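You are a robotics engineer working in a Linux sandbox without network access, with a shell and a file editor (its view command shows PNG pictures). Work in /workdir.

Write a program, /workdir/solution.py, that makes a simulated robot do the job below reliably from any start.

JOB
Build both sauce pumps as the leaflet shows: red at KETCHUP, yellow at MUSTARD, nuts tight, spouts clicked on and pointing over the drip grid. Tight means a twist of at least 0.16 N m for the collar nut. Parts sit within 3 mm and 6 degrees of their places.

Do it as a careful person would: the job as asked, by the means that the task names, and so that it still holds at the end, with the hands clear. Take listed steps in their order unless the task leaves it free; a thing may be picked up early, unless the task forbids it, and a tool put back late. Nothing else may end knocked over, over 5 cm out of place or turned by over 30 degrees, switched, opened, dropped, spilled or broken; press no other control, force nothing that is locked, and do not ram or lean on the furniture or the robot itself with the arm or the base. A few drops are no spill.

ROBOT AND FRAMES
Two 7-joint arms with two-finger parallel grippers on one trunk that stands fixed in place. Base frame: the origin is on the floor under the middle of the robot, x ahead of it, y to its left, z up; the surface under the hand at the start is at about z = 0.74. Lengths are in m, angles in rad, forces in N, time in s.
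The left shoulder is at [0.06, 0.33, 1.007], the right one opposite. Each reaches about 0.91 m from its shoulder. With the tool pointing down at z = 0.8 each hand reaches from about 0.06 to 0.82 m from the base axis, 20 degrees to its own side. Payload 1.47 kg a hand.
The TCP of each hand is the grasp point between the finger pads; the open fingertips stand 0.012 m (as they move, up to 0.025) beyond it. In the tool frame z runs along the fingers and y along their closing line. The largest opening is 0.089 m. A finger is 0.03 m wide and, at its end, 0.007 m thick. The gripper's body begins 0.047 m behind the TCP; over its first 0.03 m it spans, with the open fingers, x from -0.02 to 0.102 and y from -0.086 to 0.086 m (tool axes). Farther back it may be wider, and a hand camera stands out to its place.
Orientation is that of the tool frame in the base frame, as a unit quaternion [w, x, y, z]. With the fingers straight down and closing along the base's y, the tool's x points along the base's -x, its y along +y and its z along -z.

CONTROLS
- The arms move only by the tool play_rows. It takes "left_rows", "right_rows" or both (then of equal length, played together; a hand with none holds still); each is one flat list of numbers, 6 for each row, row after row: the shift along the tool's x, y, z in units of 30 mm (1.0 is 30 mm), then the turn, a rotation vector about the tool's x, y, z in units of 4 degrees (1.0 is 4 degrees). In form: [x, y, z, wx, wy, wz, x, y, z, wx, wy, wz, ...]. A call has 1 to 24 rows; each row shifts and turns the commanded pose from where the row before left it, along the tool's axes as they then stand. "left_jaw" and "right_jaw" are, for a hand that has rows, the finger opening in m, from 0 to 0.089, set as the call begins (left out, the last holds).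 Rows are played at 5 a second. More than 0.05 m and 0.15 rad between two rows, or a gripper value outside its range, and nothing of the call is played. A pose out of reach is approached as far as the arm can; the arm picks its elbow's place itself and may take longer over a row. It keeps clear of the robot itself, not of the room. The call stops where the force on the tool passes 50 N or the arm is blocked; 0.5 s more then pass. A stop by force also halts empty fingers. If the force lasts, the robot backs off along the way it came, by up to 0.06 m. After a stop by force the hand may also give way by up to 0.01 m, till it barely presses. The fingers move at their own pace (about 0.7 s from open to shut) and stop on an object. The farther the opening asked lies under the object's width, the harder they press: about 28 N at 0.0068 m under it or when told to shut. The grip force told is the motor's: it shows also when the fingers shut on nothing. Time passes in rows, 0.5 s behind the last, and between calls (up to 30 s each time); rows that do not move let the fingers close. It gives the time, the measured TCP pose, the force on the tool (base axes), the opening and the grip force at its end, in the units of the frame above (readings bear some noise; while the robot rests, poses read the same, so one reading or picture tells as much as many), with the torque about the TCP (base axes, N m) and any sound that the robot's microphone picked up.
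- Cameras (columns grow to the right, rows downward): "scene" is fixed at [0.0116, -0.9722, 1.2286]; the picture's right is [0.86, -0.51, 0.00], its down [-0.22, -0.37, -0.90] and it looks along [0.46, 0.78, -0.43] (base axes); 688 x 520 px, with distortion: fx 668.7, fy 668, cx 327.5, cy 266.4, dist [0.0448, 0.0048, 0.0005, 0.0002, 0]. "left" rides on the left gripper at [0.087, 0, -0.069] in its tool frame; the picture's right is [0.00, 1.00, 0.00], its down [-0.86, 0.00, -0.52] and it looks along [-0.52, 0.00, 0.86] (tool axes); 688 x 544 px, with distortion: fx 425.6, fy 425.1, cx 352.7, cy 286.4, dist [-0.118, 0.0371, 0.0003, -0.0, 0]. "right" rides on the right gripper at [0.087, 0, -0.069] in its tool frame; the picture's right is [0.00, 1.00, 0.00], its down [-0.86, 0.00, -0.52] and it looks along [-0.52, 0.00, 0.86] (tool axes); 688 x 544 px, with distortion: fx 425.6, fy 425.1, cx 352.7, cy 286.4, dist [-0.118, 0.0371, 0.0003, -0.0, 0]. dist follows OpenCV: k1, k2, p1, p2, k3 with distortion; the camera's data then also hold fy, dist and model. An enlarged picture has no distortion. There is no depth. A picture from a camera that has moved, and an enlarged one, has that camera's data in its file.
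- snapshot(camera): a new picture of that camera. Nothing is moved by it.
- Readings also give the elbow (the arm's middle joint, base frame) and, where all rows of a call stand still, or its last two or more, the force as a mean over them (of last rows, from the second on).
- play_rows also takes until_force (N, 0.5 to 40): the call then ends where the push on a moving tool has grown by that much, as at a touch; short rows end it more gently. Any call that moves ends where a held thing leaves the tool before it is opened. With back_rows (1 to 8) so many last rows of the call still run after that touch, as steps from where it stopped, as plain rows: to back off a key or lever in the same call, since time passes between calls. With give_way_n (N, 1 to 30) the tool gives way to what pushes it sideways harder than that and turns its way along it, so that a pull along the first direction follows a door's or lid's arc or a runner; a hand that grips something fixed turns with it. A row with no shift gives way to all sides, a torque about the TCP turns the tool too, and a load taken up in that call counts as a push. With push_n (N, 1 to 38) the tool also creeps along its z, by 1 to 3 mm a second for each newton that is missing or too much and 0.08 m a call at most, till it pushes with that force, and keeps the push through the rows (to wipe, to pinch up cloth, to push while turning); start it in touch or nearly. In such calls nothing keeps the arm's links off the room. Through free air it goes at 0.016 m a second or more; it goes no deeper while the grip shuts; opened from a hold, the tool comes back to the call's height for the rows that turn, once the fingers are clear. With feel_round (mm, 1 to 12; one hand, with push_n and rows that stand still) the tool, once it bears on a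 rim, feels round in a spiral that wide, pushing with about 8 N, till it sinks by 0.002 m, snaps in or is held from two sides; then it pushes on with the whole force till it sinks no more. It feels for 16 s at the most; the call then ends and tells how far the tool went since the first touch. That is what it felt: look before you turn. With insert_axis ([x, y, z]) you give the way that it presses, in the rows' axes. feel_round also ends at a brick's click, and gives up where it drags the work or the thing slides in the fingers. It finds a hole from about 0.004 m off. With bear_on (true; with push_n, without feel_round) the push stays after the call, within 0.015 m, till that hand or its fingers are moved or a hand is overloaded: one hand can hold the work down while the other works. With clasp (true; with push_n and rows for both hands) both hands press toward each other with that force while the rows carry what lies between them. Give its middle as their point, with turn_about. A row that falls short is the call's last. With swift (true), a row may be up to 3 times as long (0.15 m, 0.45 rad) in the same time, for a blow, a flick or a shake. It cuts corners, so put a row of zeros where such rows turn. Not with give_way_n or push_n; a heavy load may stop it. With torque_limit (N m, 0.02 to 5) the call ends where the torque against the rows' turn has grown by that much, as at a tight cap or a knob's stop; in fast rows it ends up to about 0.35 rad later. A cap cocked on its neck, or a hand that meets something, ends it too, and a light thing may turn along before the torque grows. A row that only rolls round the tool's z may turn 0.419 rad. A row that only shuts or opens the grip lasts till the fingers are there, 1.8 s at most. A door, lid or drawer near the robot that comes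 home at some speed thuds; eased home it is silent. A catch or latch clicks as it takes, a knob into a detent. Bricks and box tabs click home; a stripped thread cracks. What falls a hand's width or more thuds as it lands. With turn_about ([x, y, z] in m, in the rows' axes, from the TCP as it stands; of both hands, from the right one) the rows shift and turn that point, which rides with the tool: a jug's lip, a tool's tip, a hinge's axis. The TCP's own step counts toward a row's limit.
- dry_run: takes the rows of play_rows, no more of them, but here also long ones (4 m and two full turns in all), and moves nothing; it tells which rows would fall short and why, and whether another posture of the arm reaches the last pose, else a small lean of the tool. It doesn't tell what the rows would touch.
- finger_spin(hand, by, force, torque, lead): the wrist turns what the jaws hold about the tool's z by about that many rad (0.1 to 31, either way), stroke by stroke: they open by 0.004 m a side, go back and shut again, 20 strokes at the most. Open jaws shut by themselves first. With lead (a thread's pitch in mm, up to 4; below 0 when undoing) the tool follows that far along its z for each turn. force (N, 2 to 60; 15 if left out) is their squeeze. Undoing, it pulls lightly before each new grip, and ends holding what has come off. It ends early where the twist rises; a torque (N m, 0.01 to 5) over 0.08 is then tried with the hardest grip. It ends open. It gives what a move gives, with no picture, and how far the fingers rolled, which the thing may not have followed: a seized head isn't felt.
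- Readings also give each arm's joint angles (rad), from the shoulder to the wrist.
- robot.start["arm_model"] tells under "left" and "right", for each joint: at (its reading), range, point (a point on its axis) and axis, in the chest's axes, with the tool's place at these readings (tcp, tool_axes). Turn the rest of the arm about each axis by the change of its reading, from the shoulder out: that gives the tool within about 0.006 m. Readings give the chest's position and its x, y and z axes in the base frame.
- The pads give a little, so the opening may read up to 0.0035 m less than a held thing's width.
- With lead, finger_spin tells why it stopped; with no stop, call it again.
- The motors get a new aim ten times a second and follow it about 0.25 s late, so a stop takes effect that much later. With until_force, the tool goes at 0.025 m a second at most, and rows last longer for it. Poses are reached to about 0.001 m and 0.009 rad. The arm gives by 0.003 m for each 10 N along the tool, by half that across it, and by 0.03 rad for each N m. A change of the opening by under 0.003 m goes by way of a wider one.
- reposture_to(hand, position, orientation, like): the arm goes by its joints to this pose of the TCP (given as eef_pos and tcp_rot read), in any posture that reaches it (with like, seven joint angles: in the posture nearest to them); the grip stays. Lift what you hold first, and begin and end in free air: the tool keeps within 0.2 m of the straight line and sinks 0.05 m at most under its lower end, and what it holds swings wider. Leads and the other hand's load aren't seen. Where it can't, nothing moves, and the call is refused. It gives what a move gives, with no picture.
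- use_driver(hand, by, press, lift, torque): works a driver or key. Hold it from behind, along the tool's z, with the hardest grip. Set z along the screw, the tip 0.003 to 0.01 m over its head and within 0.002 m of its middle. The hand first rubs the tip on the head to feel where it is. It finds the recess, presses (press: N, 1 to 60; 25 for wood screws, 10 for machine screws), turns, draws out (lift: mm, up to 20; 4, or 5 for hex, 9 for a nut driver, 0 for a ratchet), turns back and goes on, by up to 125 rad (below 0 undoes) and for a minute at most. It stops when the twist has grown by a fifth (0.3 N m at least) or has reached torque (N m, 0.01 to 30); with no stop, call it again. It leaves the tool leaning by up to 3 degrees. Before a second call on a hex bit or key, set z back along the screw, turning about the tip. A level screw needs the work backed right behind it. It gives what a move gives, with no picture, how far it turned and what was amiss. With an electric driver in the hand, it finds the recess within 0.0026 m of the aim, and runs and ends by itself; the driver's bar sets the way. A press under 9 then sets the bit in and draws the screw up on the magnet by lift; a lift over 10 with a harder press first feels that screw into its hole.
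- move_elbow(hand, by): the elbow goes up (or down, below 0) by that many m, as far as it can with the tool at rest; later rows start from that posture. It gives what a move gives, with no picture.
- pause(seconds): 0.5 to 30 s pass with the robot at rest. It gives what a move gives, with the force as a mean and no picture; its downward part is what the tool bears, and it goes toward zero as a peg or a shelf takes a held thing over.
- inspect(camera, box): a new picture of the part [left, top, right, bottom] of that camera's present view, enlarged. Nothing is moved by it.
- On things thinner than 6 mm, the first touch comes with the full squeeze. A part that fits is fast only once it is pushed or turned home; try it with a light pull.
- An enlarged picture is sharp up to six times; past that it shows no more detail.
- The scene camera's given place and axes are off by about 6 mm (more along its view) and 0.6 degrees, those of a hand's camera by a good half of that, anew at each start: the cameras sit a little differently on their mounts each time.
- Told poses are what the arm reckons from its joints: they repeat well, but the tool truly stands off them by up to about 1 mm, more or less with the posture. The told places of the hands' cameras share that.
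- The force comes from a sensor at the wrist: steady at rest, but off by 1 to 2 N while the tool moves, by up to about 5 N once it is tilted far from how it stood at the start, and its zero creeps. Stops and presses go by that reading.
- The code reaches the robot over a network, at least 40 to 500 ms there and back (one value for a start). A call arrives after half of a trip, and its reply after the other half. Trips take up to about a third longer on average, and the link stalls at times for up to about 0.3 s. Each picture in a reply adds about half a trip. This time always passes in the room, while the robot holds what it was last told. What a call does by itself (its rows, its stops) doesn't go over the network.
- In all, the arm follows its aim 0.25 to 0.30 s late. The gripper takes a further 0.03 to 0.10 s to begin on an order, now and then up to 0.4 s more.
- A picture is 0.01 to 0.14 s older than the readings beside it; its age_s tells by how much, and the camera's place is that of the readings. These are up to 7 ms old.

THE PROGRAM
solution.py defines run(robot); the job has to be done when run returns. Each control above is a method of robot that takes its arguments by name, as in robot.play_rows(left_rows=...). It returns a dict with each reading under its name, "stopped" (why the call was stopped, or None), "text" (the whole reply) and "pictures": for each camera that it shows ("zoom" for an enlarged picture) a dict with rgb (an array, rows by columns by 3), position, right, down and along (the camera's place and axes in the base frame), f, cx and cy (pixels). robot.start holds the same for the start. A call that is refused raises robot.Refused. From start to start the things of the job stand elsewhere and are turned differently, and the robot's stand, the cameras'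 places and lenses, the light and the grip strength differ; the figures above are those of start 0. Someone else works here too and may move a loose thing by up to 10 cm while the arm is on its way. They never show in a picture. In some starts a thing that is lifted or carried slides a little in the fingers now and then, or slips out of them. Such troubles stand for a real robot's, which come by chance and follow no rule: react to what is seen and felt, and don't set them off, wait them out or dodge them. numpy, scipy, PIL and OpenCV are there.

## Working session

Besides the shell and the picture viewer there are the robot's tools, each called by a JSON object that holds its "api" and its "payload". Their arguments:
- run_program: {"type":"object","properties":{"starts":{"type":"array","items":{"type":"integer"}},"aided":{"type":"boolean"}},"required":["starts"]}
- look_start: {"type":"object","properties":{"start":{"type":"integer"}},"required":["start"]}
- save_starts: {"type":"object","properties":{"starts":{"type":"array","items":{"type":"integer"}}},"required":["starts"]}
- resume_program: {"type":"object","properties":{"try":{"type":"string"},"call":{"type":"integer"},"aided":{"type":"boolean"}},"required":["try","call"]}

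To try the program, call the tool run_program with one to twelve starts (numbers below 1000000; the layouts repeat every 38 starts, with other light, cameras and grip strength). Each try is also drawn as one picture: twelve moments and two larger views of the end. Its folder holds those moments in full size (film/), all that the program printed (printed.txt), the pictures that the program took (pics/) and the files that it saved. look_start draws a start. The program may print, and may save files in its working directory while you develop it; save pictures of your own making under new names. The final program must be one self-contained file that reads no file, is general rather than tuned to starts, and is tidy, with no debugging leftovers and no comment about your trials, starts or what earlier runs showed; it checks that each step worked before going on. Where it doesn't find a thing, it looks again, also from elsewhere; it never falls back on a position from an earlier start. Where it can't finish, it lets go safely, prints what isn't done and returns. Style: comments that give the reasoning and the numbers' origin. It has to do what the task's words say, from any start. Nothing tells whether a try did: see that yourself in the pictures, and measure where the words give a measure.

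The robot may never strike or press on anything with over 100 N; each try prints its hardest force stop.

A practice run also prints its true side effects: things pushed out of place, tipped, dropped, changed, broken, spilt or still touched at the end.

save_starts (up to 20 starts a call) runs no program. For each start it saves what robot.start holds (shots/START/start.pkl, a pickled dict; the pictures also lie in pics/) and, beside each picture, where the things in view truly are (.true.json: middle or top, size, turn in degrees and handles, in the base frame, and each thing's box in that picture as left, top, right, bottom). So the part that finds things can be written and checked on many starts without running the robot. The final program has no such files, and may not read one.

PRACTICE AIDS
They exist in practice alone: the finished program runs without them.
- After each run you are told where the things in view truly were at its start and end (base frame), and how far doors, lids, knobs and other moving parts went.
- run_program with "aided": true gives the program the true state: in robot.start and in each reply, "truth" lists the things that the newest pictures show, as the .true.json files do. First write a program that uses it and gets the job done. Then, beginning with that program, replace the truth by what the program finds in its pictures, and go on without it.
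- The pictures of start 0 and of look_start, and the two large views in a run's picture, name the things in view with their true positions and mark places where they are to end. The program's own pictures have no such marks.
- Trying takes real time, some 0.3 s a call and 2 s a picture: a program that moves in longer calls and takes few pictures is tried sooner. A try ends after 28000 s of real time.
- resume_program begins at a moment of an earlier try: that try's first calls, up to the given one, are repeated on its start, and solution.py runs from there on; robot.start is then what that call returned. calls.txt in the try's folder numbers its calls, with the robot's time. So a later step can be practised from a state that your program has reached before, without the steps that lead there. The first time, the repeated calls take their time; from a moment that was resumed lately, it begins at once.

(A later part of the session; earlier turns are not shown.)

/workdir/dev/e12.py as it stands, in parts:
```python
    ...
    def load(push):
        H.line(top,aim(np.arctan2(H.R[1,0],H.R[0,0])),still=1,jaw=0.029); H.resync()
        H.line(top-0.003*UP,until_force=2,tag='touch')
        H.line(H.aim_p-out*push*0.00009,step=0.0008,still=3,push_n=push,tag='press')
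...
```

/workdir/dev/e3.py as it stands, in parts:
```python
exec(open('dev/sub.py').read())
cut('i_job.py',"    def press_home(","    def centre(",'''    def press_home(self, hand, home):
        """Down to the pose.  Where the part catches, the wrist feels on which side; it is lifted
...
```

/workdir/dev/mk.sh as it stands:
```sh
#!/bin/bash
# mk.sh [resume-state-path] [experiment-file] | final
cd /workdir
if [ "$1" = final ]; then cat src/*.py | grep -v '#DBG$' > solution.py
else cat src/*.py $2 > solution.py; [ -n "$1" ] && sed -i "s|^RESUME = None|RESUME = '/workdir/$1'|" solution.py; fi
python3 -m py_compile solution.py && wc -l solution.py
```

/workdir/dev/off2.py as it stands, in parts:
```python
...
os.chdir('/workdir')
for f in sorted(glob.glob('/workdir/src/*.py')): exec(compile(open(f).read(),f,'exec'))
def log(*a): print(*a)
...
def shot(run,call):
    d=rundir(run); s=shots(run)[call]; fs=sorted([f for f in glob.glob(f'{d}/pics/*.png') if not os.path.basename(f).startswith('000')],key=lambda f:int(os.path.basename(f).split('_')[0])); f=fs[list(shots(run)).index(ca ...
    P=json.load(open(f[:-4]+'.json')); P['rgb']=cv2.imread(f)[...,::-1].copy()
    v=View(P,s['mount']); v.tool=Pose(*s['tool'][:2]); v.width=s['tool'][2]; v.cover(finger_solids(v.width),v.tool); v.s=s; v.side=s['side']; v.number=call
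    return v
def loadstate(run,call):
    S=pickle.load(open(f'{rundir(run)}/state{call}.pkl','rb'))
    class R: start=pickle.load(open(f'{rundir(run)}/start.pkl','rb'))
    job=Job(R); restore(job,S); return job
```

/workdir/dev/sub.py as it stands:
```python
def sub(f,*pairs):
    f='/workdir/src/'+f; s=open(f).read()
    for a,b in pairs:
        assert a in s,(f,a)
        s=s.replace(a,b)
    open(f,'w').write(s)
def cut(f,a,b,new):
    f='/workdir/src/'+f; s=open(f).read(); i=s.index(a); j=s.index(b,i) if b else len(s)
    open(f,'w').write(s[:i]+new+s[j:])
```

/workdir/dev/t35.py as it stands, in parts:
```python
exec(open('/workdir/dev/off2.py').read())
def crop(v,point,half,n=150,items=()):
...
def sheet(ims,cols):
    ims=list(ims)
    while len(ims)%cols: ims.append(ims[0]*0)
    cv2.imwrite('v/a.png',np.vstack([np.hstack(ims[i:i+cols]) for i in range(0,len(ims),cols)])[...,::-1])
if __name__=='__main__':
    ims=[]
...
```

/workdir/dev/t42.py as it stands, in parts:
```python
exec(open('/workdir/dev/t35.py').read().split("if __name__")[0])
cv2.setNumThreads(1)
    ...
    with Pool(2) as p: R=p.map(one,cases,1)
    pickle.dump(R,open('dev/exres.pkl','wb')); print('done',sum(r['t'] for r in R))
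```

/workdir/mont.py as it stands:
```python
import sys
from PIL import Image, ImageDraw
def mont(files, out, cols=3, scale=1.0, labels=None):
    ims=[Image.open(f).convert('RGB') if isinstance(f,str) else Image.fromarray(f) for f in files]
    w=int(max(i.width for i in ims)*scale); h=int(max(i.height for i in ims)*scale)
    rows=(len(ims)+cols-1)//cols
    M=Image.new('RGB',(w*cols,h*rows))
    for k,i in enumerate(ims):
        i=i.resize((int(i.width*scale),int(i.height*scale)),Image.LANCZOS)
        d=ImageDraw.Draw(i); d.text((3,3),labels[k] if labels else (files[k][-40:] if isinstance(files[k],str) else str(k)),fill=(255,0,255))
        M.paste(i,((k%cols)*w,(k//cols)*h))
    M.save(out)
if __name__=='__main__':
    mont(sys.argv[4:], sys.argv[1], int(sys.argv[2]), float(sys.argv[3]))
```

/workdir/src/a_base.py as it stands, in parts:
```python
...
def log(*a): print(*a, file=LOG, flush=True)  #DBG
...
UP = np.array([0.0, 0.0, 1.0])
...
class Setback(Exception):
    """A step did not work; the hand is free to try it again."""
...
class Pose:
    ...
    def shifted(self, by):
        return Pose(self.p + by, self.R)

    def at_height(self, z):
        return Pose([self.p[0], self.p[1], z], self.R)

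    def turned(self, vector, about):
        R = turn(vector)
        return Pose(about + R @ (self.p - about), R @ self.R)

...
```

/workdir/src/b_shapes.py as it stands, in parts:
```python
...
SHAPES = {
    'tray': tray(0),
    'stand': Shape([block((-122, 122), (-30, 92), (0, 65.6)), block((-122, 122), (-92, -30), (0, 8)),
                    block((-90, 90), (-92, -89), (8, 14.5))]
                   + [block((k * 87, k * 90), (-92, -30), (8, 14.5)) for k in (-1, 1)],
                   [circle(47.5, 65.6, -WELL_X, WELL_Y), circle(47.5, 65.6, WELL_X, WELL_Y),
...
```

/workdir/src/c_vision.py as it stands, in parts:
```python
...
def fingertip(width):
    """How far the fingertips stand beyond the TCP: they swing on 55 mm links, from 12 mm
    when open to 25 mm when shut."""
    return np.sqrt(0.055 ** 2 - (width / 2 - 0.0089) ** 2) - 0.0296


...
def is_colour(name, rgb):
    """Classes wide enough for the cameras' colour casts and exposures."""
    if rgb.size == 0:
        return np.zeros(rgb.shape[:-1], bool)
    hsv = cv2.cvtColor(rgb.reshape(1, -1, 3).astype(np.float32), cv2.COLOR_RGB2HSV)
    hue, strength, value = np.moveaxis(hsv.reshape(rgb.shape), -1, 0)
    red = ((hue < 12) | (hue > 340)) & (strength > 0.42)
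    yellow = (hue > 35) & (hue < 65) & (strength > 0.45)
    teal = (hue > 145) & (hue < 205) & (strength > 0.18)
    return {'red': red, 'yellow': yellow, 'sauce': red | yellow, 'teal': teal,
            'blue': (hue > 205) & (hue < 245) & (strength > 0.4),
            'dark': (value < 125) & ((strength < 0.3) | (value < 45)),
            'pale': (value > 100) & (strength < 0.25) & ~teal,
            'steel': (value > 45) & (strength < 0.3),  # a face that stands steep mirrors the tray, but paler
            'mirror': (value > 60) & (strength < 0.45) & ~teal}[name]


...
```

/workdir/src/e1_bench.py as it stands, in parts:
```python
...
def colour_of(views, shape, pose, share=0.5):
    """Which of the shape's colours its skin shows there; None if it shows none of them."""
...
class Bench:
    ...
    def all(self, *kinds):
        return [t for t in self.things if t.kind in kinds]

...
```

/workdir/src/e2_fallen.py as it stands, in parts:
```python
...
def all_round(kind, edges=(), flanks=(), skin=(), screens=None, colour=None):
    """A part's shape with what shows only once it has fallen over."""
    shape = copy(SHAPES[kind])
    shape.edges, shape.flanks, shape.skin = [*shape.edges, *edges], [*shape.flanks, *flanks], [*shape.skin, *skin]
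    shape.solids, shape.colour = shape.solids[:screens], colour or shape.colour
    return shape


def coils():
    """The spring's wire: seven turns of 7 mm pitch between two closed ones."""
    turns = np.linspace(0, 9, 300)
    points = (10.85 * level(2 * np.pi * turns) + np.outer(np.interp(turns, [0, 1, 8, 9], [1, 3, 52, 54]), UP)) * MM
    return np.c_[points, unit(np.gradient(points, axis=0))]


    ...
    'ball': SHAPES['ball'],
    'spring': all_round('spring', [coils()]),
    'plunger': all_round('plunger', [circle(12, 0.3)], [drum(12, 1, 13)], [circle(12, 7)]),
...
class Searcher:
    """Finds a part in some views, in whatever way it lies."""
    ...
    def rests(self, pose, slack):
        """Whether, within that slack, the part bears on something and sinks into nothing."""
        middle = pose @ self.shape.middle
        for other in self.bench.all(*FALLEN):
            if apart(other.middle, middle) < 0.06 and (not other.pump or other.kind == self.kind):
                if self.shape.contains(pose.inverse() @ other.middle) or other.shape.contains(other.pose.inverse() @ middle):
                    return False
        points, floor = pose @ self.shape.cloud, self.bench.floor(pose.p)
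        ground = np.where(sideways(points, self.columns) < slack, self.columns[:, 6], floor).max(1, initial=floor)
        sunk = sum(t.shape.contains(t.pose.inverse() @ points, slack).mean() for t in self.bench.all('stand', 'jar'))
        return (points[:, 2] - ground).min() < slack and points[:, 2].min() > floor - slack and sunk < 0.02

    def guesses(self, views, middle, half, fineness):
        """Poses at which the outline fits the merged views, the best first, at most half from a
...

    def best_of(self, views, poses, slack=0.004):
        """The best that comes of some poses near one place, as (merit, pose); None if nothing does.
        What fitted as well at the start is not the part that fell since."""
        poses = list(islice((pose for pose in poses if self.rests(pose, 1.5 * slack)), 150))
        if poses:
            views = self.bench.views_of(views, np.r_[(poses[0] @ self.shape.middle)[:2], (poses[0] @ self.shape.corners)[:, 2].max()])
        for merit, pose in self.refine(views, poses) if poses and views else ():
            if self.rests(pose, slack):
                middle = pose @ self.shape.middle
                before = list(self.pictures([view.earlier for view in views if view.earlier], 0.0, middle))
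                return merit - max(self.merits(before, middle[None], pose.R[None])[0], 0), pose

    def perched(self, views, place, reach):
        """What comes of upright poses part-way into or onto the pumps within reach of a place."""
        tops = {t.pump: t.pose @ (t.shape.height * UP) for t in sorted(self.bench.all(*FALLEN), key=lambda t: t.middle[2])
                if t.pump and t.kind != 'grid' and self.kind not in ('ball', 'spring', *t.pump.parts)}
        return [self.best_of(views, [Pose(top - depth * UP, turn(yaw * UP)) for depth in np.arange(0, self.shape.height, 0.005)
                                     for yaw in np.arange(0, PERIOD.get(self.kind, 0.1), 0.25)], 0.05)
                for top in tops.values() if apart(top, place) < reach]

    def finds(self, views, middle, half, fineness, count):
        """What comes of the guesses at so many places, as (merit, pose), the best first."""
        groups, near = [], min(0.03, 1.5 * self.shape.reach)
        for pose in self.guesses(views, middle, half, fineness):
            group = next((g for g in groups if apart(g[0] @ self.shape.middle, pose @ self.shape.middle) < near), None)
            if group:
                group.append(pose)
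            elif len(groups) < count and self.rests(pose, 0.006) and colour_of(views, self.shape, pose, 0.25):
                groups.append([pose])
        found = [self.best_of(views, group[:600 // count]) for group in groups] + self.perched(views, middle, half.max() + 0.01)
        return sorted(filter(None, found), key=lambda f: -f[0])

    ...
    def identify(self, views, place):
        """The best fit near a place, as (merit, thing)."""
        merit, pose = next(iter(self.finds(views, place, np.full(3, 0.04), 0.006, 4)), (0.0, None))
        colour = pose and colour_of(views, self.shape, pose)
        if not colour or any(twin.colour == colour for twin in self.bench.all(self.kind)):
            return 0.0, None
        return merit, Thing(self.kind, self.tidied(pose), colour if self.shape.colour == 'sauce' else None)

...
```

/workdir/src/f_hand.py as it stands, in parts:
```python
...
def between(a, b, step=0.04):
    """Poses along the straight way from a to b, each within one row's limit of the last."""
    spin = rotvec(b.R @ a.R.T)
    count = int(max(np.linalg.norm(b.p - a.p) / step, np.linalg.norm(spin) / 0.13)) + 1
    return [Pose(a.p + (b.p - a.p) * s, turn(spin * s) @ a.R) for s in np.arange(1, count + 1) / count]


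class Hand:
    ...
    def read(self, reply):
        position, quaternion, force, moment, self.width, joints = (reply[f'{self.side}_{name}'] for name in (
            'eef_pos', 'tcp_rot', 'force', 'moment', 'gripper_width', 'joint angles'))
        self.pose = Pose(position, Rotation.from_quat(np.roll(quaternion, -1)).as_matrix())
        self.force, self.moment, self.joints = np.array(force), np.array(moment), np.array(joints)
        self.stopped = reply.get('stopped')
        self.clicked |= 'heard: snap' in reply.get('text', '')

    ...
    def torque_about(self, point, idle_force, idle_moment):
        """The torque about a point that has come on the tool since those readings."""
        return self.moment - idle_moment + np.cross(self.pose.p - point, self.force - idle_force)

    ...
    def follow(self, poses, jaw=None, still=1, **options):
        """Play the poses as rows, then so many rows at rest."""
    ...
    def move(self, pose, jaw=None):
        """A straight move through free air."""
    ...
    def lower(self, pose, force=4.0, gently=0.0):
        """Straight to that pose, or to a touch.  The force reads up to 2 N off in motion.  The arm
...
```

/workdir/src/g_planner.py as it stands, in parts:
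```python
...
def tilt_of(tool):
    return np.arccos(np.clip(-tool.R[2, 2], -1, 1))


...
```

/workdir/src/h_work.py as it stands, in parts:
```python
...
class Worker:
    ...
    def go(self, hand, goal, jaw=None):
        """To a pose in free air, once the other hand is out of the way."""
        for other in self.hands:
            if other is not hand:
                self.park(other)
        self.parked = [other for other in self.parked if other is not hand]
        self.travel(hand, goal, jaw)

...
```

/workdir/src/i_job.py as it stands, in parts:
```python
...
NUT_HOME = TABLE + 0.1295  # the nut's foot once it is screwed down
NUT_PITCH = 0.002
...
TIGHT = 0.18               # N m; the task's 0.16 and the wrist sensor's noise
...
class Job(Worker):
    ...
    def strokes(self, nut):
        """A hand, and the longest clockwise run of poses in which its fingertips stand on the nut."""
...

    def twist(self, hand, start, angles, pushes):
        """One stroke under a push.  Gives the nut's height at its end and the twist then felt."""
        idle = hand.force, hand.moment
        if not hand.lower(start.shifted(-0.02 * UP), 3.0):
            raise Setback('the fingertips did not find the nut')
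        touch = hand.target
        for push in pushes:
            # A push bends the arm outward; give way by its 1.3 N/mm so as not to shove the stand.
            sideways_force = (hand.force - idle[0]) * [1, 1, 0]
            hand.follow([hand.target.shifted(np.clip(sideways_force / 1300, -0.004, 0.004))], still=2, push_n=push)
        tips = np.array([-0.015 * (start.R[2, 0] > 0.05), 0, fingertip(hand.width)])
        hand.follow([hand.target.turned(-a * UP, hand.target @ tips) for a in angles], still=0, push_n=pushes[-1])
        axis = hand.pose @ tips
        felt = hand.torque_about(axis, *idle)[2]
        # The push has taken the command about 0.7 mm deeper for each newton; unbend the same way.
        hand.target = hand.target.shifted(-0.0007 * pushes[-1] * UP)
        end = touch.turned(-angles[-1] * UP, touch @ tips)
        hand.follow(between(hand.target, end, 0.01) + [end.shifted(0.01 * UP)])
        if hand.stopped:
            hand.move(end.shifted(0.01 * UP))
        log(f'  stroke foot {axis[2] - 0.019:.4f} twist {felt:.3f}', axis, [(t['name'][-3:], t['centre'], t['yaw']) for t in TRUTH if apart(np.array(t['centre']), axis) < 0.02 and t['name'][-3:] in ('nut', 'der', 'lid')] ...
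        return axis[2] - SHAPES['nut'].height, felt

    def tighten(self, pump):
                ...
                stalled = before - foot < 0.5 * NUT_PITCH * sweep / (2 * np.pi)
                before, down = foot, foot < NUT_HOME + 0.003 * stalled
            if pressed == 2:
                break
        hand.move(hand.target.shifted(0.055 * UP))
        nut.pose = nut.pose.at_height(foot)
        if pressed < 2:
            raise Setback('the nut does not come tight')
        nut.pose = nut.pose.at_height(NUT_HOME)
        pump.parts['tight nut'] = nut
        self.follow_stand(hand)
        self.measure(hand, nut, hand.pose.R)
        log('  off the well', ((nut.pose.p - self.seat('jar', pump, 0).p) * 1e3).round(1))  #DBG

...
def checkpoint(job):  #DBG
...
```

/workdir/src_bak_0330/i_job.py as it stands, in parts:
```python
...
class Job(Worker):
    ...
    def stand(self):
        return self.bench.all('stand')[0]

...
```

```bash
cd /workdir && cat > dev/x5.py <<'E'

def stroke(self, hand, start, chunks, pushes, **options):
    idle = hand.force, hand.moment
    hand.lower(start.shifted(-0.02 * UP), 3.0)
    touch = hand.target
    for push in pushes:
        sideways_force = (hand.force - idle[0]) * [1, 1, 0]
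        hand.follow([hand.target.shifted(np.clip(sideways_force / 1300, -0.004, 0.004))], still=2, push_n=push)
    tips = np.array([-0.015 * (start.R[2, 0] > 0.05), 0, fingertip(hand.width)]); total = 0; out = []
    for n, step, still in chunks:
        try: hand.follow([hand.target.turned(-a * UP, hand.target @ tips) for a in np.arange(1, n + 1) * step], still=still, push_n=pushes[-1], **options)
        except Refusal: break
        total += n * step; axis = hand.pose @ tips
        out.append(f'{hand.torque_about(axis, *idle)[2]:.2f}' + ('!' + hand.stopped[:70] if hand.stopped else ''))
        if hand.stopped: break
    if not hand.stopped: hand.target = hand.target.shifted(-0.0007 * pushes[-1] * UP)
    end = touch.turned(-total * UP, touch @ tips)
    hand.follow(between(hand.target, end, 0.01) + [end.shifted(0.01 * UP)])
    if hand.stopped: hand.move(end.shifted(0.01 * UP))
    log('  STROKE', chunks, pushes, options, f'foot {(hand.pose @ tips)[2]:.4f}', out)

def build(self):
    pump = self.pumps[1]; nut = pump.parts['nut']
    hand, poses = self.strokes(nut)
    start, foot, sweep = poses[0], nut.pose.p[2], 0.14 * (len(poses) - 1)
    self.go(hand, start.shifted(0.055 * UP), 0.029); hand.move(start.shifted(0.012 * UP)); axis = nut.pose.p
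    def hover():
        h = start.shifted((foot - nut.pose.p[2] + 0.008) * UP)
        back = (h.yaw - hand.target.yaw + 0.5) % (2 * np.pi) - 0.5
        hand.follow([h.turned(-a * UP, axis) for a in np.linspace(back, 0, int(abs(back) / 0.13) + 2)]); return h
    for _ in range(7): foot, felt = self.twist(hand, hover(), np.arange(1, len(poses)) * 0.14, (12, 12))
    checkpoint(self)
    for chunks, pushes, options in PLAN: stroke(self, hand, hover(), chunks, pushes, **options)
    hand.move(hand.target.shifted(0.055 * UP))
Job.build = build
H = (12, 24, 36, 36)
PLAN = [([(24, .04, 0)], (12, 24, 32, 32), {}), ([(8, .04, 0)] * 3, H, {}), ([(22, .04, 2)], H, {}), ([(24, .04, 0)], H, dict(torque_limit=0.2)), ([(24, .04, 0)], H, dict(torque_limit=0.2)),
        ([(24, .04, 0)], (12, 24, 32, 32), {}), ([(8, .04, 0)] * 3, H, {}), ([(8, .04, 0)] * 3, (12, 24, 32, 32), {}), ([(8, .04, 0)] * 3, (12, 24, 28, 28), {}), ([(22, .04, 2)], H, {}), ([(24, .04, 0)], H, dict(torque_limit=0.2))]
E
dev/mk.sh runs/037_start25/state579.pkl dev/x5.py; sed -n 1,5p runs/037_start25/calls.txt | cut -c1-150; grep -n "^579\|^580" runs/037_start25/calls.txt | cut -c1-150
```

```text
2394 solution.py
1 3.9 s reposture_to
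2 7.8 s reposture_to
3 9.2 s pause
4 9.5 s snapshot
5 11.4 s reposture_to
579:579 1117.4 s inspect
580:580 1119.3 s play_rows
```

{"api": "resume_program", "payload": {"try": "037_start25", "call": 579, "aided": true}}

```text
start 25: the program ran to its end; ended at 1436 s after 151 calls; force stops 0; side effects: none; picture: runs/038_start25/film.png
truly, at the start (base frame, m): sauce pump stand middle [0.633, -0.051, 0.773], turned -14.0 degrees; drip grid middle [0.498, -0.335, 0.753], turned -90.0 degrees; red sauce jar middle [0.751, 0.373, 0.794], turned -127.0 degrees; pump lid middle [0.731, 0.237, 0.755], turned -93.0 degrees; pump cylinder middle [0.495, 0.236, 0.8], turned -93.0 degrees; valve ball middle [0.456, 0.063, 0.748], turned 78.0 degrees; return spring middle [0.815, 0.04, 0.767], turned 97.0 degrees; red-tipped plunger middle [0.64, 0.329, 0.794], turned -93.0 degrees; portion ring middle [0.597, 0.374, 0.751], turned 44.0 degrees; yellow sauce jar middle [0.725, -0.395, 0.794], turned -90.0 degrees; pump lid middle [0.725, -0.275, 0.755], turned -90.0 degrees; pump cylinder middle [0.684, -0.483, 0.796], turned 72.0 degrees; valve ball middle [0.603, -0.313, 0.752], turned -170.0 degrees; return spring middle [0.458, -0.124, 0.767], turned -71.0 degrees; yellow-tipped plunger middle [0.63, -0.362, 0.794], turned -90.0 degrees; portion ring middle [0.435, -0.23, 0.747], turned -89.0 degrees
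truly, at the end (base frame, m): sauce pump stand middle [0.633, -0.051, 0.773], turned -14.0 degrees; drip grid middle [0.619, -0.11, 0.757], turned -14.0 degrees; red sauce jar middle [0.584, -0.007, 0.798], turned 125.0 degrees; pump lid middle [0.585, -0.007, 0.852], turned -108.0 degrees; pump cylinder middle [0.701, -0.035, 0.827], turned -39.0 degrees; valve ball middle [0.701, -0.035, 0.783], turned 126.0 degrees; return spring middle [0.7, -0.035, 0.804], turned 133.0 degrees; red-tipped plunger middle [0.586, -0.007, 0.882], turned -165.0 degrees; portion ring middle [0.597, 0.374, 0.751], turned 44.0 degrees; yellow sauce jar middle [0.7, -0.036, 0.798], turned 2.0 degrees; pump lid middle [0.701, -0.036, 0.852], turned -74.0 degrees; pump cylinder middle [0.585, -0.007, 0.827], turned 75.0 degrees; return spring middle [0.585, -0.007, 0.804], turned -132.0 degrees; yellow-tipped plunger middle [0.701, -0.035, 0.882], turned 6.0 degrees; portion ring middle [0.435, -0.23, 0.747], turned -89.0 degrees; collar nut middle [0.585, -0.007, 0.879], turned -171.0 degrees
Both pumps are built.
```

```bash
cd /workdir && grep "STROKE\|  stroke\|REFUSED\|Error" runs/038_start25/log.txt | cut -c1-260; cat dev/t42.out
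```

```text
  stroke foot 0.8733 twist 0.043 [ 0.6999 -0.037   0.8923] [('der', [0.7, -0.035, 0.827], -108.0), ('lid', [0.7, -0.035, 0.852], -59.0)]
  stroke foot 0.8730 twist 0.015 [ 0.6992 -0.0355  0.892 ] [('der', [0.701, -0.035, 0.827], -108.0), ('lid', [0.7, -0.036, 0.852], -59.0)]
  stroke foot 0.8718 twist 0.068 [ 0.6998 -0.0355  0.8908] [('der', [0.701, -0.035, 0.827], -109.0), ('lid', [0.7, -0.036, 0.852], -59.0)]
  stroke foot 0.8710 twist 0.041 [ 0.7003 -0.0355  0.89  ] [('der', [0.701, -0.035, 0.827], -109.0), ('lid', [0.7, -0.036, 0.852], -60.0)]
  stroke foot 0.8702 twist 0.027 [ 0.7011 -0.0352  0.8892] [('der', [0.7, -0.036, 0.827], -110.0), ('lid', [0.7, -0.036, 0.852], -60.0)]
  stroke foot 0.8695 twist 0.075 [ 0.7    -0.0348  0.8885] [('der', [0.701, -0.035, 0.827], -110.0), ('lid', [0.7, -0.035, 0.852], -60.0)]
  stroke foot 0.8684 twist 0.065 [ 0.7002 -0.0348  0.8874] [('der', [0.7, -0.036, 0.827], -111.0), ('lid', [0.7, -0.036, 0.852], -61.0)]
  STROKE [(24, 0.04, 0)] (12, 24, 32, 32) {} foot 0.8878 ['0.03']
  STROKE [(8, 0.04, 0), (8, 0.04, 0), (8, 0.04, 0)] (12, 24, 36, 36) {} foot 0.8978 ['0.00!stopped in row 8 (right hand): the arm was blocked; the commanded pose']
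  STROKE [(22, 0.04, 2)] (12, 24, 36, 36) {} foot 0.8973 ['0.05!stopped in row 24 (right hand): the arm was blocked; the commanded pos']
  STROKE [(24, 0.04, 0)] (12, 24, 36, 36) {'torque_limit': 0.2} foot 0.8948 ['-0.00!stopped in row 3 (right hand): the torque grew by the amount asked; th']
  STROKE [(24, 0.04, 0)] (12, 24, 36, 36) {'torque_limit': 0.2} foot 0.8949 ['-0.01!stopped in row 3 (right hand): the torque grew by the amount asked; th']
  STROKE [(24, 0.04, 0)] (12, 24, 32, 32) {} foot 0.8978 ['0.27']
  STROKE [(8, 0.04, 0), (8, 0.04, 0), (8, 0.04, 0)] (12, 24, 36, 36) {} foot 0.8970 ['0.27', '0.25', '0.03!stopped in row 8 (right hand): the arm was blocked; the commanded pose']
  STROKE [(8, 0.04, 0), (8, 0.04, 0), (8, 0.04, 0)] (12, 24, 32, 32) {} foot 0.8965 ['0.24', '0.23', '0.22']
  STROKE [(8, 0.04, 0), (8, 0.04, 0), (8, 0.04, 0)] (12, 24, 28, 28) {} foot 0.8972 ['0.19', '0.18', '0.24']
  STROKE [(22, 0.04, 2)] (12, 24, 36, 36) {} foot 0.8969 ['0.03!stopped in row 24 (right hand): the arm was blocked; the commanded pos']
  STROKE [(24, 0.04, 0)] (12, 24, 36, 36) {'torque_limit': 0.2} foot 0.8950 ['0.00!stopped in row 2 (right hand): the torque grew by the amount asked; th']
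Counter({'spring': 52, 'lid': 41, 'plunger': 14, 'cylinder': 13, 'ring': 4, 'spout': 4, 'nut': 4, 'grid': 2, 'jar': 1})
done 1793.9485919475555
```

```bash
cd /workdir && python3 - <<'E'
exec(open('dev/sub.py').read())
cut('i_job.py','    def twist(self','        nut.pose = nut.pose.at_height(NUT_HOME)','''    def twist(self, hand, start, push, angles, legs=1):
        """One stroke under a push, through these angles so many times over.
        Gives the nut's height at its end, and the twists felt after the legs."""
        idle = hand.force, hand.moment
        if not hand.lower(start.shifted(-0.02 * UP), 3.0):
            raise Setback('the fingertips did not find the nut')
        touch, felt = hand.target, []
        for force in [*range(12, push, 12), push, push]:
            # A push bends the arm outward; give way by its 1.3 N/mm so as not to shove the stand.
            sideways_force = (hand.force - idle[0]) * [1, 1, 0]
            hand.follow([hand.target.shifted(np.clip(sideways_force / 1300, -0.004, 0.004))], still=2, push_n=force)
        tips = np.array([-0.015 * (start.R[2, 0] > 0.05), 0, fingertip(hand.width)])
        while len(felt) < legs and not hand.stopped:
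            hand.follow([hand.target.turned(-a * UP, hand.target @ tips) for a in angles], still=0, push_n=push)
            felt.append(hand.torque_about(hand.pose @ tips, *idle)[2])
        foot = (hand.pose @ tips)[2] - SHAPES['nut'].height
        log(f'  stroke foot {foot:.4f} twist', *np.round(felt, 2), push, 'STOPPED' * bool(hand.stopped))  #DBG
        if hand.stopped:  # the arm has backed off by itself, so the last reading tells nothing
            felt, end = felt[:-1], hand.pose
        else:  # the push has taken the command about 0.7 mm deeper for each newton; unbend the same way
            hand.target, end = hand.target.shifted(-0.0007 * push * UP), touch.turned(-legs * angles[-1] * UP, touch @ tips)
        hand.follow(between(hand.target, end, 0.01), still=0)
        hand.move(end.shifted(0.01 * UP))
        return foot, felt

    def tighten(self, pump):
        """Run the nut down its three turns lightly, then press and turn until it has taken the
        twist three times.  A leaning or far-stretched arm can't keep the hardest push."""
        nut = pump.parts['nut']
        hand, poses = self.strokes(nut)
        start, foot, angles = poses[0], nut.pose.p[2], 0.14 * np.arange(1, len(poses))
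        log('NUT', hand.side, start, angles[-1])  #DBG
        self.go(hand, start.shifted(0.055 * UP), 0.029)  # over the plunger's rod
        hand.move(start.shifted(0.012 * UP))
        turned, pressed, push = 0.0, 0, 33 if tilt_of(start) > 0.05 else 36
        for _ in range(24):
            hover = start.shifted((foot - nut.pose.p[2] + 0.008) * UP)
            for _ in range(2):  # coming off the nut may be told as losing it, which stops the move
                back = (hover.yaw - hand.target.yaw + 0.5) % (2 * np.pi) - 0.5
                hand.follow([hover.turned(-a * UP, nut.pose.p) for a in np.linspace(back, 0, int(abs(back) / 0.13) + 2)])
                if not hand.stopped:
                    break
            if foot > NUT_HOME + NUT_PITCH * (turned > 5 * np.pi):
                foot, _ = self.twist(hand, hover, 12, angles)
                turned += angles[-1]
                continue
            foot, felt = self.twist(hand, hover, push, 0.04 * np.arange(1, 9), 3 - pressed)
            push = push if len(felt) == 3 - pressed else max(push - 3, 30)
            pressed += sum(twist > TIGHT for twist in felt)
            if pressed == 3:
                break
        hand.move(hand.target.shifted(0.055 * UP))
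        nut.pose = nut.pose.at_height(foot)
        if pressed < 3:
            raise Setback('the nut does not come tight')
''')
E
cat > dev/t43.py <<'E'
exec(open('/workdir/dev/t35.py').read().split("if __name__")[0])
R=pickle.load(open('dev/exres.pkl','rb')); ims=[]
R.sort(key=lambda r:(r['kind'],-max(r['m'],r['old'])))
for i,r in enumerate(R):
    if max(r['m'],r['old'])>0.22:
        im=r['im'].copy(); cv2.putText(im,f"{i} {r['kind'][:3]}",(2,10),0,.4,(255,0,0)); cv2.putText(im,f"{r['old']:.2f}>{r['m']:.2f}",(2,106),0,.42,(255,0,0)); ims.append(im)
print(len(ims)); sheet(ims,12)
print({k:round(np.mean([r['t'] for r in R if r['kind']==k]),1) for k in {r['kind'] for r in R}})
E
python3 dev/t43.py
```

```text
120
{'nut': np.float64(10.7), 'spring': np.float64(10.7), 'cylinder': np.float64(17.4), 'spout': np.float64(20.4), 'grid': np.float64(19.1), 'lid': np.float64(14.5), 'plunger': np.float64(15.6), 'jar': np.float64(19.4), 'ring': np.float64(3.1)}
```

View /workdir/v/a.png

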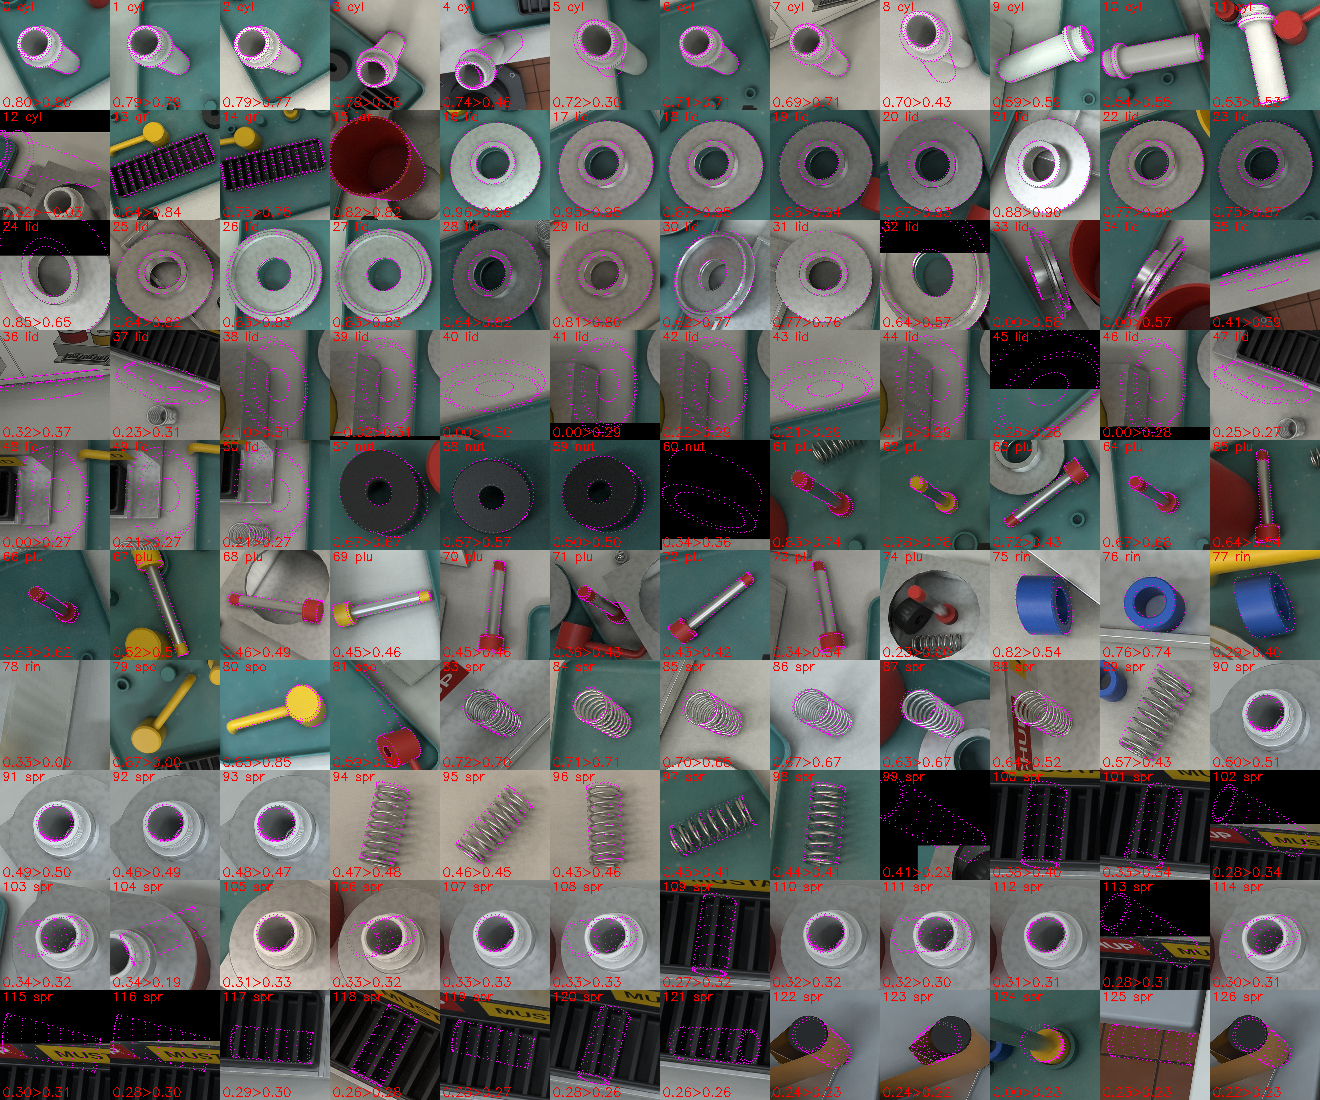

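```bash
cd /workdir && python3 - <<'E'
exec(open('dev/sub.py').read())
sub('e2_fallen.py',("def best_of(self, views, poses, slack=0.004):","def best_of(self, views, poses, count=150, slack=0.004):"),
("if self.rests(pose, 1.5 * slack)), 150))","if self.rests(pose, 1.5 * slack)), count))"),
("0.1), 0.25)], 0.05)","0.1), 0.25)], slack=0.05)"),
("self.best_of(views, group[:600 // count])","self.best_of(views, group, 600 // count)"),
("(not other.pump or other.kind == self.kind)","(not other.pump or self.kind in (other.kind, 'ball', 'spring'))"),
("all_round('spring', [coils()]),","all_round('spring', [coils()], skin=[coils()], colour='light'),"))
sub('c_vision.py',("""            'mirror': (value""","""            'light': value > 60,
            'mirror': (value"""))
E
cat > dev/t44.py <<'E'
exec(open('/workdir/dev/t42.py').read().split("if __name__=='__main__':")[0])
if __name__=='__main__':
    from multiprocessing import Pool
    R=pickle.load(open('dev/exres.pkl','rb')); R.sort(key=lambda r:(r['kind'],-max(r['m'],r['old'])))
    sel=list(map(int,sys.argv[1:]))
    with Pool(2) as p: Q=p.map(one,[R[i] for i in sel],1)
    for i,q in zip(sel,Q): print(i,os.path.basename(q['run']),q['kind'],q['state'],f"{q['old']:.2f} {R[i]['m']:.2f} -> {q['m']:.2f}",q['vs'])
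    sheet([q['im'] for q in Q],10)
E
OMP_NUM_THREADS=1 OPENBLAS_NUM_THREADS=1 timeout 570 python3 dev/t44.py 4 5 8 24 61 63 75 79 88 89 90 92 94 96 97 98 100 101 103 106
```

```text
4 037_start27 cylinder 85 0.74 0.46 -> 0.44 
5 036_start8 cylinder 94 0.72 0.30 -> 0.31 TRUTH [  2.6 -16.7  -1.2] y42 t0
8 036_start10 cylinder 94 0.70 0.43 -> 0.43 TRUTH [ -8.9 -12.2  -0.6] y-20 t0
24 035_start2 lid 290 0.85 0.65 -> 0.65 TRUTH [ 1.  -0.8  0. ] y74 t0
61 035_start0 plunger 296 0.83 0.74 -> 0.74 TRUTH [0.3 0.8 0. ] y-9 t0
63 035_start2 plunger 194 0.72 0.43 -> 0.42 TRUTH [ 1.6 -0.8  1.4] y14 t94
75 035_start2 ring 243 0.82 0.54 -> 0.54 TRUTH [ 1.  -0.4  0.4] y-154 t90
79 037_start23 spout 91 0.87 0.00 -> 0.00 None
88 035_start5 spring 218 0.64 0.52 -> 0.46 TRUTH [1.3 0.3 0. ] y90 t0
89 035_start2 spring 227 0.57 0.43 -> 0.41 TRUTH [ 0.2 -0.2  0.7] y-88 t90
90 037_start27 spring 1172 0.50 0.51 -> 0.25 
92 037_start27 spring 663 0.46 0.49 -> 0.23 
94 036_start8 spring 754 0.47 0.48 -> 0.47 TRUTH [-0.4  1.3  0.8] y-89 t90
96 036_start8 spring 695 0.43 0.46 -> 0.46 TRUTH [-1.6 -0.   1.3] y-69 t90
97 035_start0 spring 268 0.45 0.41 -> 0.32 TRUTH [1.4 1.7 0.3] y170 t90
98 036_start8 spring 809 0.44 0.41 -> 0.33 TRUTH [1.5 1.2 0.3] y90 t90
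100 037_start27 spring 581 0.38 0.40 -> 0.21 
101 037_start27 spring 1197 0.33 0.34 -> 0.19 
103 037_start27 spring 569 0.34 0.32 -> 0.20 
106 036_start8 spring 677 0.33 0.32 -> 0.21 TRUTH [  7.9  86.1 -58.9] y-142 t0
```

```bash
cd /workdir && cat > dev/t45.py <<'E'
src=open('/workdir/dev/off2.py').read()
import sys
if sys.argv[1]=='old': src=src.replace('/workdir/src/','/workdir/src_bak_0700/')
exec(src); cv2.setNumThreads(1)
R=pickle.load(open('dev/exres.pkl','rb')); R.sort(key=lambda r:(r['kind'],-max(r['m'],r['old'])))
for i in map(int,sys.argv[2:]):
    c=R[i]; job=loadstate(c['run'],c['state']); views=[shot(c['run'],k) for k in c['calls']]; S=Searcher(job.bench,c['kind'])
    m,t=S.identify(views,c['place']); print(sys.argv[1],i,c['calls'],len(views),round(float(m),2),t and t.pose,[(t.kind,t.colour) for t in job.bench.all(c['kind'])],flush=True)
    if sys.argv[1]=='new':
        for g in S.guesses(views,c['place'],np.full(3,.04),.006)[:6]: print('     ',g,(g@S.shape.middle*1e3).round(),S.rests(g,.006),colour_of(views,S.shape,g,.25))
E
export OMP_NUM_THREADS=1 OPENBLAS_NUM_THREADS=1; (timeout 280 python3 dev/t45.py old 4 5 8 79 > dev/o1.txt 2>&1 &) ; timeout 280 python3 dev/t45.py new 5 79; sleep 5; cat dev/o1.txt
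```

```text
new 5 [81, 85, 89, 93] 4 0.31 [481.4 443.3 748.5 y99.6 t18.7] [('cylinder', None), ('cylinder', None)]
      [470.9 367.8 747.4 y158.4 t24.0] [479. 389. 798.] True pale
      [461.1 372.9 747.4 y144.0 t24.0] [474. 391. 798.] True pale
      [454.5 379.2 747.4 y129.6 t24.0] [472. 394. 798.] True pale
      [446.7 391.2 747.4 y115.2 t24.0] [467. 401. 798.] True pale
      [445.6 422.3 747.4 y72.0 t24.0] [467. 415. 798.] True pale
      [511.7 372.9 747.4 y-144.0 t24.0] [498. 391. 798.] True pale
new 79 [88, 91] 2 0.0 None [('spout', 'red'), ('spout', 'yellow')]
      [367.3 -310.3 742.0 y-51.4 t0.0] [ 388. -337.  757.] False yellow
      [368.0 -310.6 742.0 y-57.9 t0.0] [ 386. -339.  757.] True yellow
      [368.8 -314.6 744.4 y-51.4 t8.0] [ 388. -339.  764.] False yellow
      [366.9 -310.4 742.0 y-45.0 t0.0] [ 391. -334.  757.] True yellow
      [368.6 -314.6 744.4 y-45.0 t8.0] [ 391. -337.  764.] False yellow
      [363.8 -309.0 744.4 y-51.4 t8.0] [ 386. -337.  754.] False yellow
old 4 [82, 85] 2 0.0 None [('cylinder', None), ('cylinder', None)]
old 5 [81, 85, 89, 93] 4 0.0 None [('cylinder', None), ('cylinder', None)]
old 8 [81, 85, 89, 93] 4 0.0 None [('cylinder', None), ('cylinder', None)]
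old 79 [88, 91] 2 0.0 None [('spout', 'red'), ('spout', 'yellow')]
```

```bash
cd /workdir && cat runs/037_start24/printed.txt; grep -v "^    c" runs/037_start24/log.txt | sed -n '/STEP plunger red/,/STEP nut red/p' | cut -c1-190 | head -90
```

```text
lid of the yellow pump: the lid slipped out of the fingers
plunger of the red pump: the red plunger does not go in
plunger of the red pump: the red plunger is not where it was seen
ring of the red pump: the ring does not go in
Both pumps are built.
STEP plunger red c523 cpu 96 wall 1213
ROUTE red plunger [528.2 219.4 744.0 y0.0 t0.0] right [3.0 0.0 108.6 y0.0 t17.2] cost 0.80 opening 0.028
  measure cylinder c527 share 0.89 pale [641.3 -98.1 771.0 y176.6 t0.0] moved [0.6 0.  0. ] 
  measure red plunger c530 share 0.67 red [528.8 218.9 744.0 y0.0 t0.0] moved [ 0.6 -0.5  0. ] 
  held red plunger c535 share 0.41/0.38 foot [ 0.9  0.  -2.9] grip [ 2.2  0.6 -2.3] turn [ 0.4 -0.9  0. ] fit  dead 
  held red plunger c545 share 0.42/0.80 foot [ 7.5 -0.5  6. ] grip [-1.9  0.2  2.6] turn [0.5 6.4 0. ] fit  dead 
  above [641.5 -97.5 897.1 y26.6 t0.2] 
  caught 46.4 [0.2 0.5] [0.2 0.3 2.7] [ 9. 15.]
  caught 46.3 [1.  1.5] [0.2 0.5 2.7] [ 6. 29.]
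  caught 46.3 [0.7 2.5] [0.4 0.  2.8] [3. 7.]
  caught 46.1 [1.4 2.6] [ 0.5 -0.1  2.8] [ 27. -10.]
  caught 46.2 [3.  1.8] [0.1 0.3 2.9] [5. 5.]
  caught 46.2 [1.8 2.4] [0.4 0.2 2.9] [23.  5.]
  caught 45.9 [2.9 2.9] [1.1 1.  2.9] [36. 12.]
  caught 46.1 [2.3 2.1] [0.3 0.7 3. ] [12. 47.]
  caught 45.2 [4.1 3.3] [0.4 0.2 2.7] [23. -2.]
  caught 46.1 [2.4 2.1] [0.2 0.3 2.9] [ 9. 12.]
  caught 45.4 [3.5 3.1] [0.2 0.9 3.1] [-5. 36.]
  caught 45.7 [2.7 3.1] [ 0.7 -0.1  3. ] [ 34. -10.]
  measure cylinder c587 share 0.91 pale [639.7 -98.7 771.0 y176.6 t0.0] moved [-1.6 -0.7  0. ] 
  held red plunger c590 share 0.51/0.78 foot [12.7 -0.8  3.2] grip [-0.9  0.2  0. ] turn [0.6 8.6 0.2] fit  dead 
  above [639.7 -98.8 896.3 y26.7 t0.1] 
  caught 44.6 [0.7 0.2] [0.3 0.1 2.8] [6. 2.]
  caught 44.4 [ 1.9 -0.1] [0.5 0.7 2.9] [10.  8.]
  caught 44.6 [2.1 1.3] [0.2 0.3 2.7] [ 3. 16.]
  caught 44.4 [1.8 2.3] [0.5 0.  2.8] [27.  5.]
  caught 44.3 [2.6 2.4] [0.3 0.3 3. ] [12. 16.]
  caught 44.4 [3.5 2.5] [0.4 0.2 2.9] [20.  6.]
  caught 44.0 [2.9 3.6] [0.3 0.1 2.8] [3. 9.]
  caught 44.0 [3.7 3.2] [0.4 0.4 2.9] [16. 26.]
  caught 44.4 [2.5 3.7] [0.5 0.1 2.9] [10. 12.]
  caught 44.2 [3.7 2.8] [0.3 0.3 3.1] [8. 5.]
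  caught 44.3 [3.3 3.9] [0.4 0.2 3. ] [13. 19.]
  caught 44.5 [3.3 1.2] [0.4 0.4 3. ] [19. 23.]
  measure cylinder c634 share 0.92 pale [639.6 -99.0 771.0 y176.6 t0.0] moved [-0.1 -0.2  0. ] 
  held red plunger c639 share 0.43/0.64 foot [17.5 -0.  -1.2] grip [ 1.1  0.2 -2.4] turn [ 0.1 10.1  0. ] fit  dead 
  above [631.9 -102.8 896.9 y26.6 t0.1] 
  caught 9.8 [-0.2 -0.4] [0.4 0.4 2.9] [21. 38.]
  caught 9.5 [0.1 0.9] [0.5 0.1 3. ] [41. 10.]
  caught 9.4 [0.7 0.5] [0.5 0.3 3. ] [38. 21.]
  caught 9.1 [2.1 0.7] [0.5 0.1 2.9] [38. 14.]
  caught 8.9 [2.1 1.2] [0.6 0.2 2.9] [42. 21.]
  caught 8.4 [3.2 1.5] [0.5 0.1 2.8] [38.  4.]
  caught 8.1 [2.6 2.5] [0.6 0.4 3. ] [35. 35.]
  caught 8.3 [2.8 2. ] [0.2 0.  3.2] [15. -0.]
  caught 8.1 [3.1 2.7] [0.6 0.  2.9] [35. -6.]
  caught 7.8 [3.4 2. ] [0.3 0.3 3. ] [17. 28.]
  caught 7.9 [3.2 2.7] [0.4 0.2 3. ] [27. 14.]
  caught 7.6 [3.3 3.4] [0.3 0.1 2.9] [24. 14.]
SETBACK the red plunger does not go in
  held red plunger c684 share 0.16/0.56 foot [-26.9   0.6  -9.5] grip [-11.8   0.6  -8.6] turn [-0.  -9.6  0. ] fit  dead 
ROUTE red plunger [630.0 -220.0 740.0 y15.0 t0.0] right [0.0 0.0 105.3 y0.0 t0.0] cost 0.15 opening 0.028
  measure cylinder c691 share 0.89 pale [641.8 -96.6 771.0 y176.6 t0.0] moved [2.2 2.4 0. ] 
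  measure red plunger c694 share 0.25 red [636.0 -221.8 740.0 y15.0 t0.0] moved [ 6.  -1.8 -0. ] 
SETBACK the red plunger is not where it was seen
SEARCH [698, 701, 704, 707, 710, 713, 716, 719, 724, 727, 730, 733, 736, 739, 742, 745] 16
   plunger 0.00/0.24
  suspects plunger 0.43 [680.0, -210.0, 749.0]
  examined plunger c759 0.34 red plunger [631.3 -223.0 751.9 y15.5 t86.4] -0.06 
  rescue red plunger cost 5.61 right w12/20 tool [660.0 -215.1 769.1 y15.5 t11.4] -> [670.7 -220.0 771.0 y-0.0 t15.0] part [642.0 -220.0 752.0 y-180.0 t90.0]
  release [642.0 -219.4 750.9 y50.0 t89.9] 
  examined plunger c780 0.45 red plunger [640.5 -220.0 751.9 y-0.2 t86.6] -0.06 
  rescue red plunger cost 4.72 right w12/28 tool [697.7 -220.2 769.8 y-0.2 t3.4] -> [624.0 -358.9 777.3 y-60.0 t0.0] part [596.0 -310.4 756.0 y120.0 t90.0]
  release [595.5 -310.3 754.9 y-81.1 t89.8] 
  examined plunger c804 0.43 red plunger [596.7 -311.0 756.3 y-60.7 t86.2] -0.07 
  rescue red plunger cost 1.63 right w12/28 tool [628.4 -367.3 776.1 y-60.7 t33.8] -> [569.2 -308.0 807.1 y-30.0 t60.0] part [590.0 -320.0 744.0 y150.0 t0.0]
  release [590.2 -319.8 746.1 y149.9 t0.2] 
  examined plunger c828 0.67 red plunger [590.1 -320.5 744.0 y155.4 t0.0] 1.00 
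ROUTE red plunger [590.1 -320.5 744.0 y155.4 t0.0] right [0.0 0.0 105.3 y0.0 t0.0] cost 0.19 opening 0.028
  measure cylinder c831 share 0.90 pale [641.8 -96.6 771.0 y176.6 t0.0] moved [-0. -0.  0.] 
  measure red plunger c834 share 0.90 red [590.0 -320.1 744.0 y155.4 t0.0] moved [-0.1  0.5 -0. ] 
  held red plunger c839 share 0.95/0.62 foot [-0.7  0.  -0.7] grip [ 0.7  0.5 -0.7] turn [ 0.4 -1.   0. ] fit  dead 
  held red plunger c847 share 0.97/0.97 foot [-0.4  0.1  0.2] grip [-0.6 -0.1  0.2] turn [-0.1  0.1 -0. ] fit  dead 
  above [641.6 -96.6 897.1 y26.6 t0.1] 
  depth left 0.0 after 0 [ 0.1 -0.2]
  measure red plunger c855 share 0.93 red [641.7 -97.4 832.0 y176.6 t0.0] moved [-0.1 -0.8  0. ] 
  seat True [-0.1 -0.8  0. ] well [ 0.4 -1. ] 0.0
STEP plunger yellow c855 cpu 245 wall 2127
ROUTE yellow plunger [531.7 -413.2 744.0 y0.0 t0.0] right [0.0 0.0 105.3 y0.0 t0.0] cost 0.01 opening 0.028
  measure cylinder c858 share 0.92 pale [521.8 -90.0 771.0 y176.6 t0.0] moved [0.1 0.5 0. ] 
  measure yellow plunger c861 share 0.90 yellow [531.4 -413.2 744.0 y0.0 t0.0] moved [-0.3  0.  -0. ] 
  held yellow plunger c866 share 0.93/0.61 foot [-0.6  0.1 -1.3] grip [ 1.1  0.8 -1.3] turn [ 0.5 -1.2  0. ] fit  dead 
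  held yellow plunger c875 share 0.96/0.96 foot [-0.4  0.5  0.4] grip [-0.8  0.1  0.4] turn [-0.3  0.3  0. ] fit  dead 
  above [521.4 -90.2 896.8 y26.4 t0.2] 
  depth left -0.0 after 0 [-0.   0.3]
  measure yellow plunger c883 share 0.92 yellow [521.6 -90.2 832.0 y176.6 t0.0] moved [-0.1 -0.2  0. ] 
  seat True [-0.1 -0.2  0. ] well [ 0.1 -1. ] 0.0
STEP nut red c883 cpu 248 wall 2165
```

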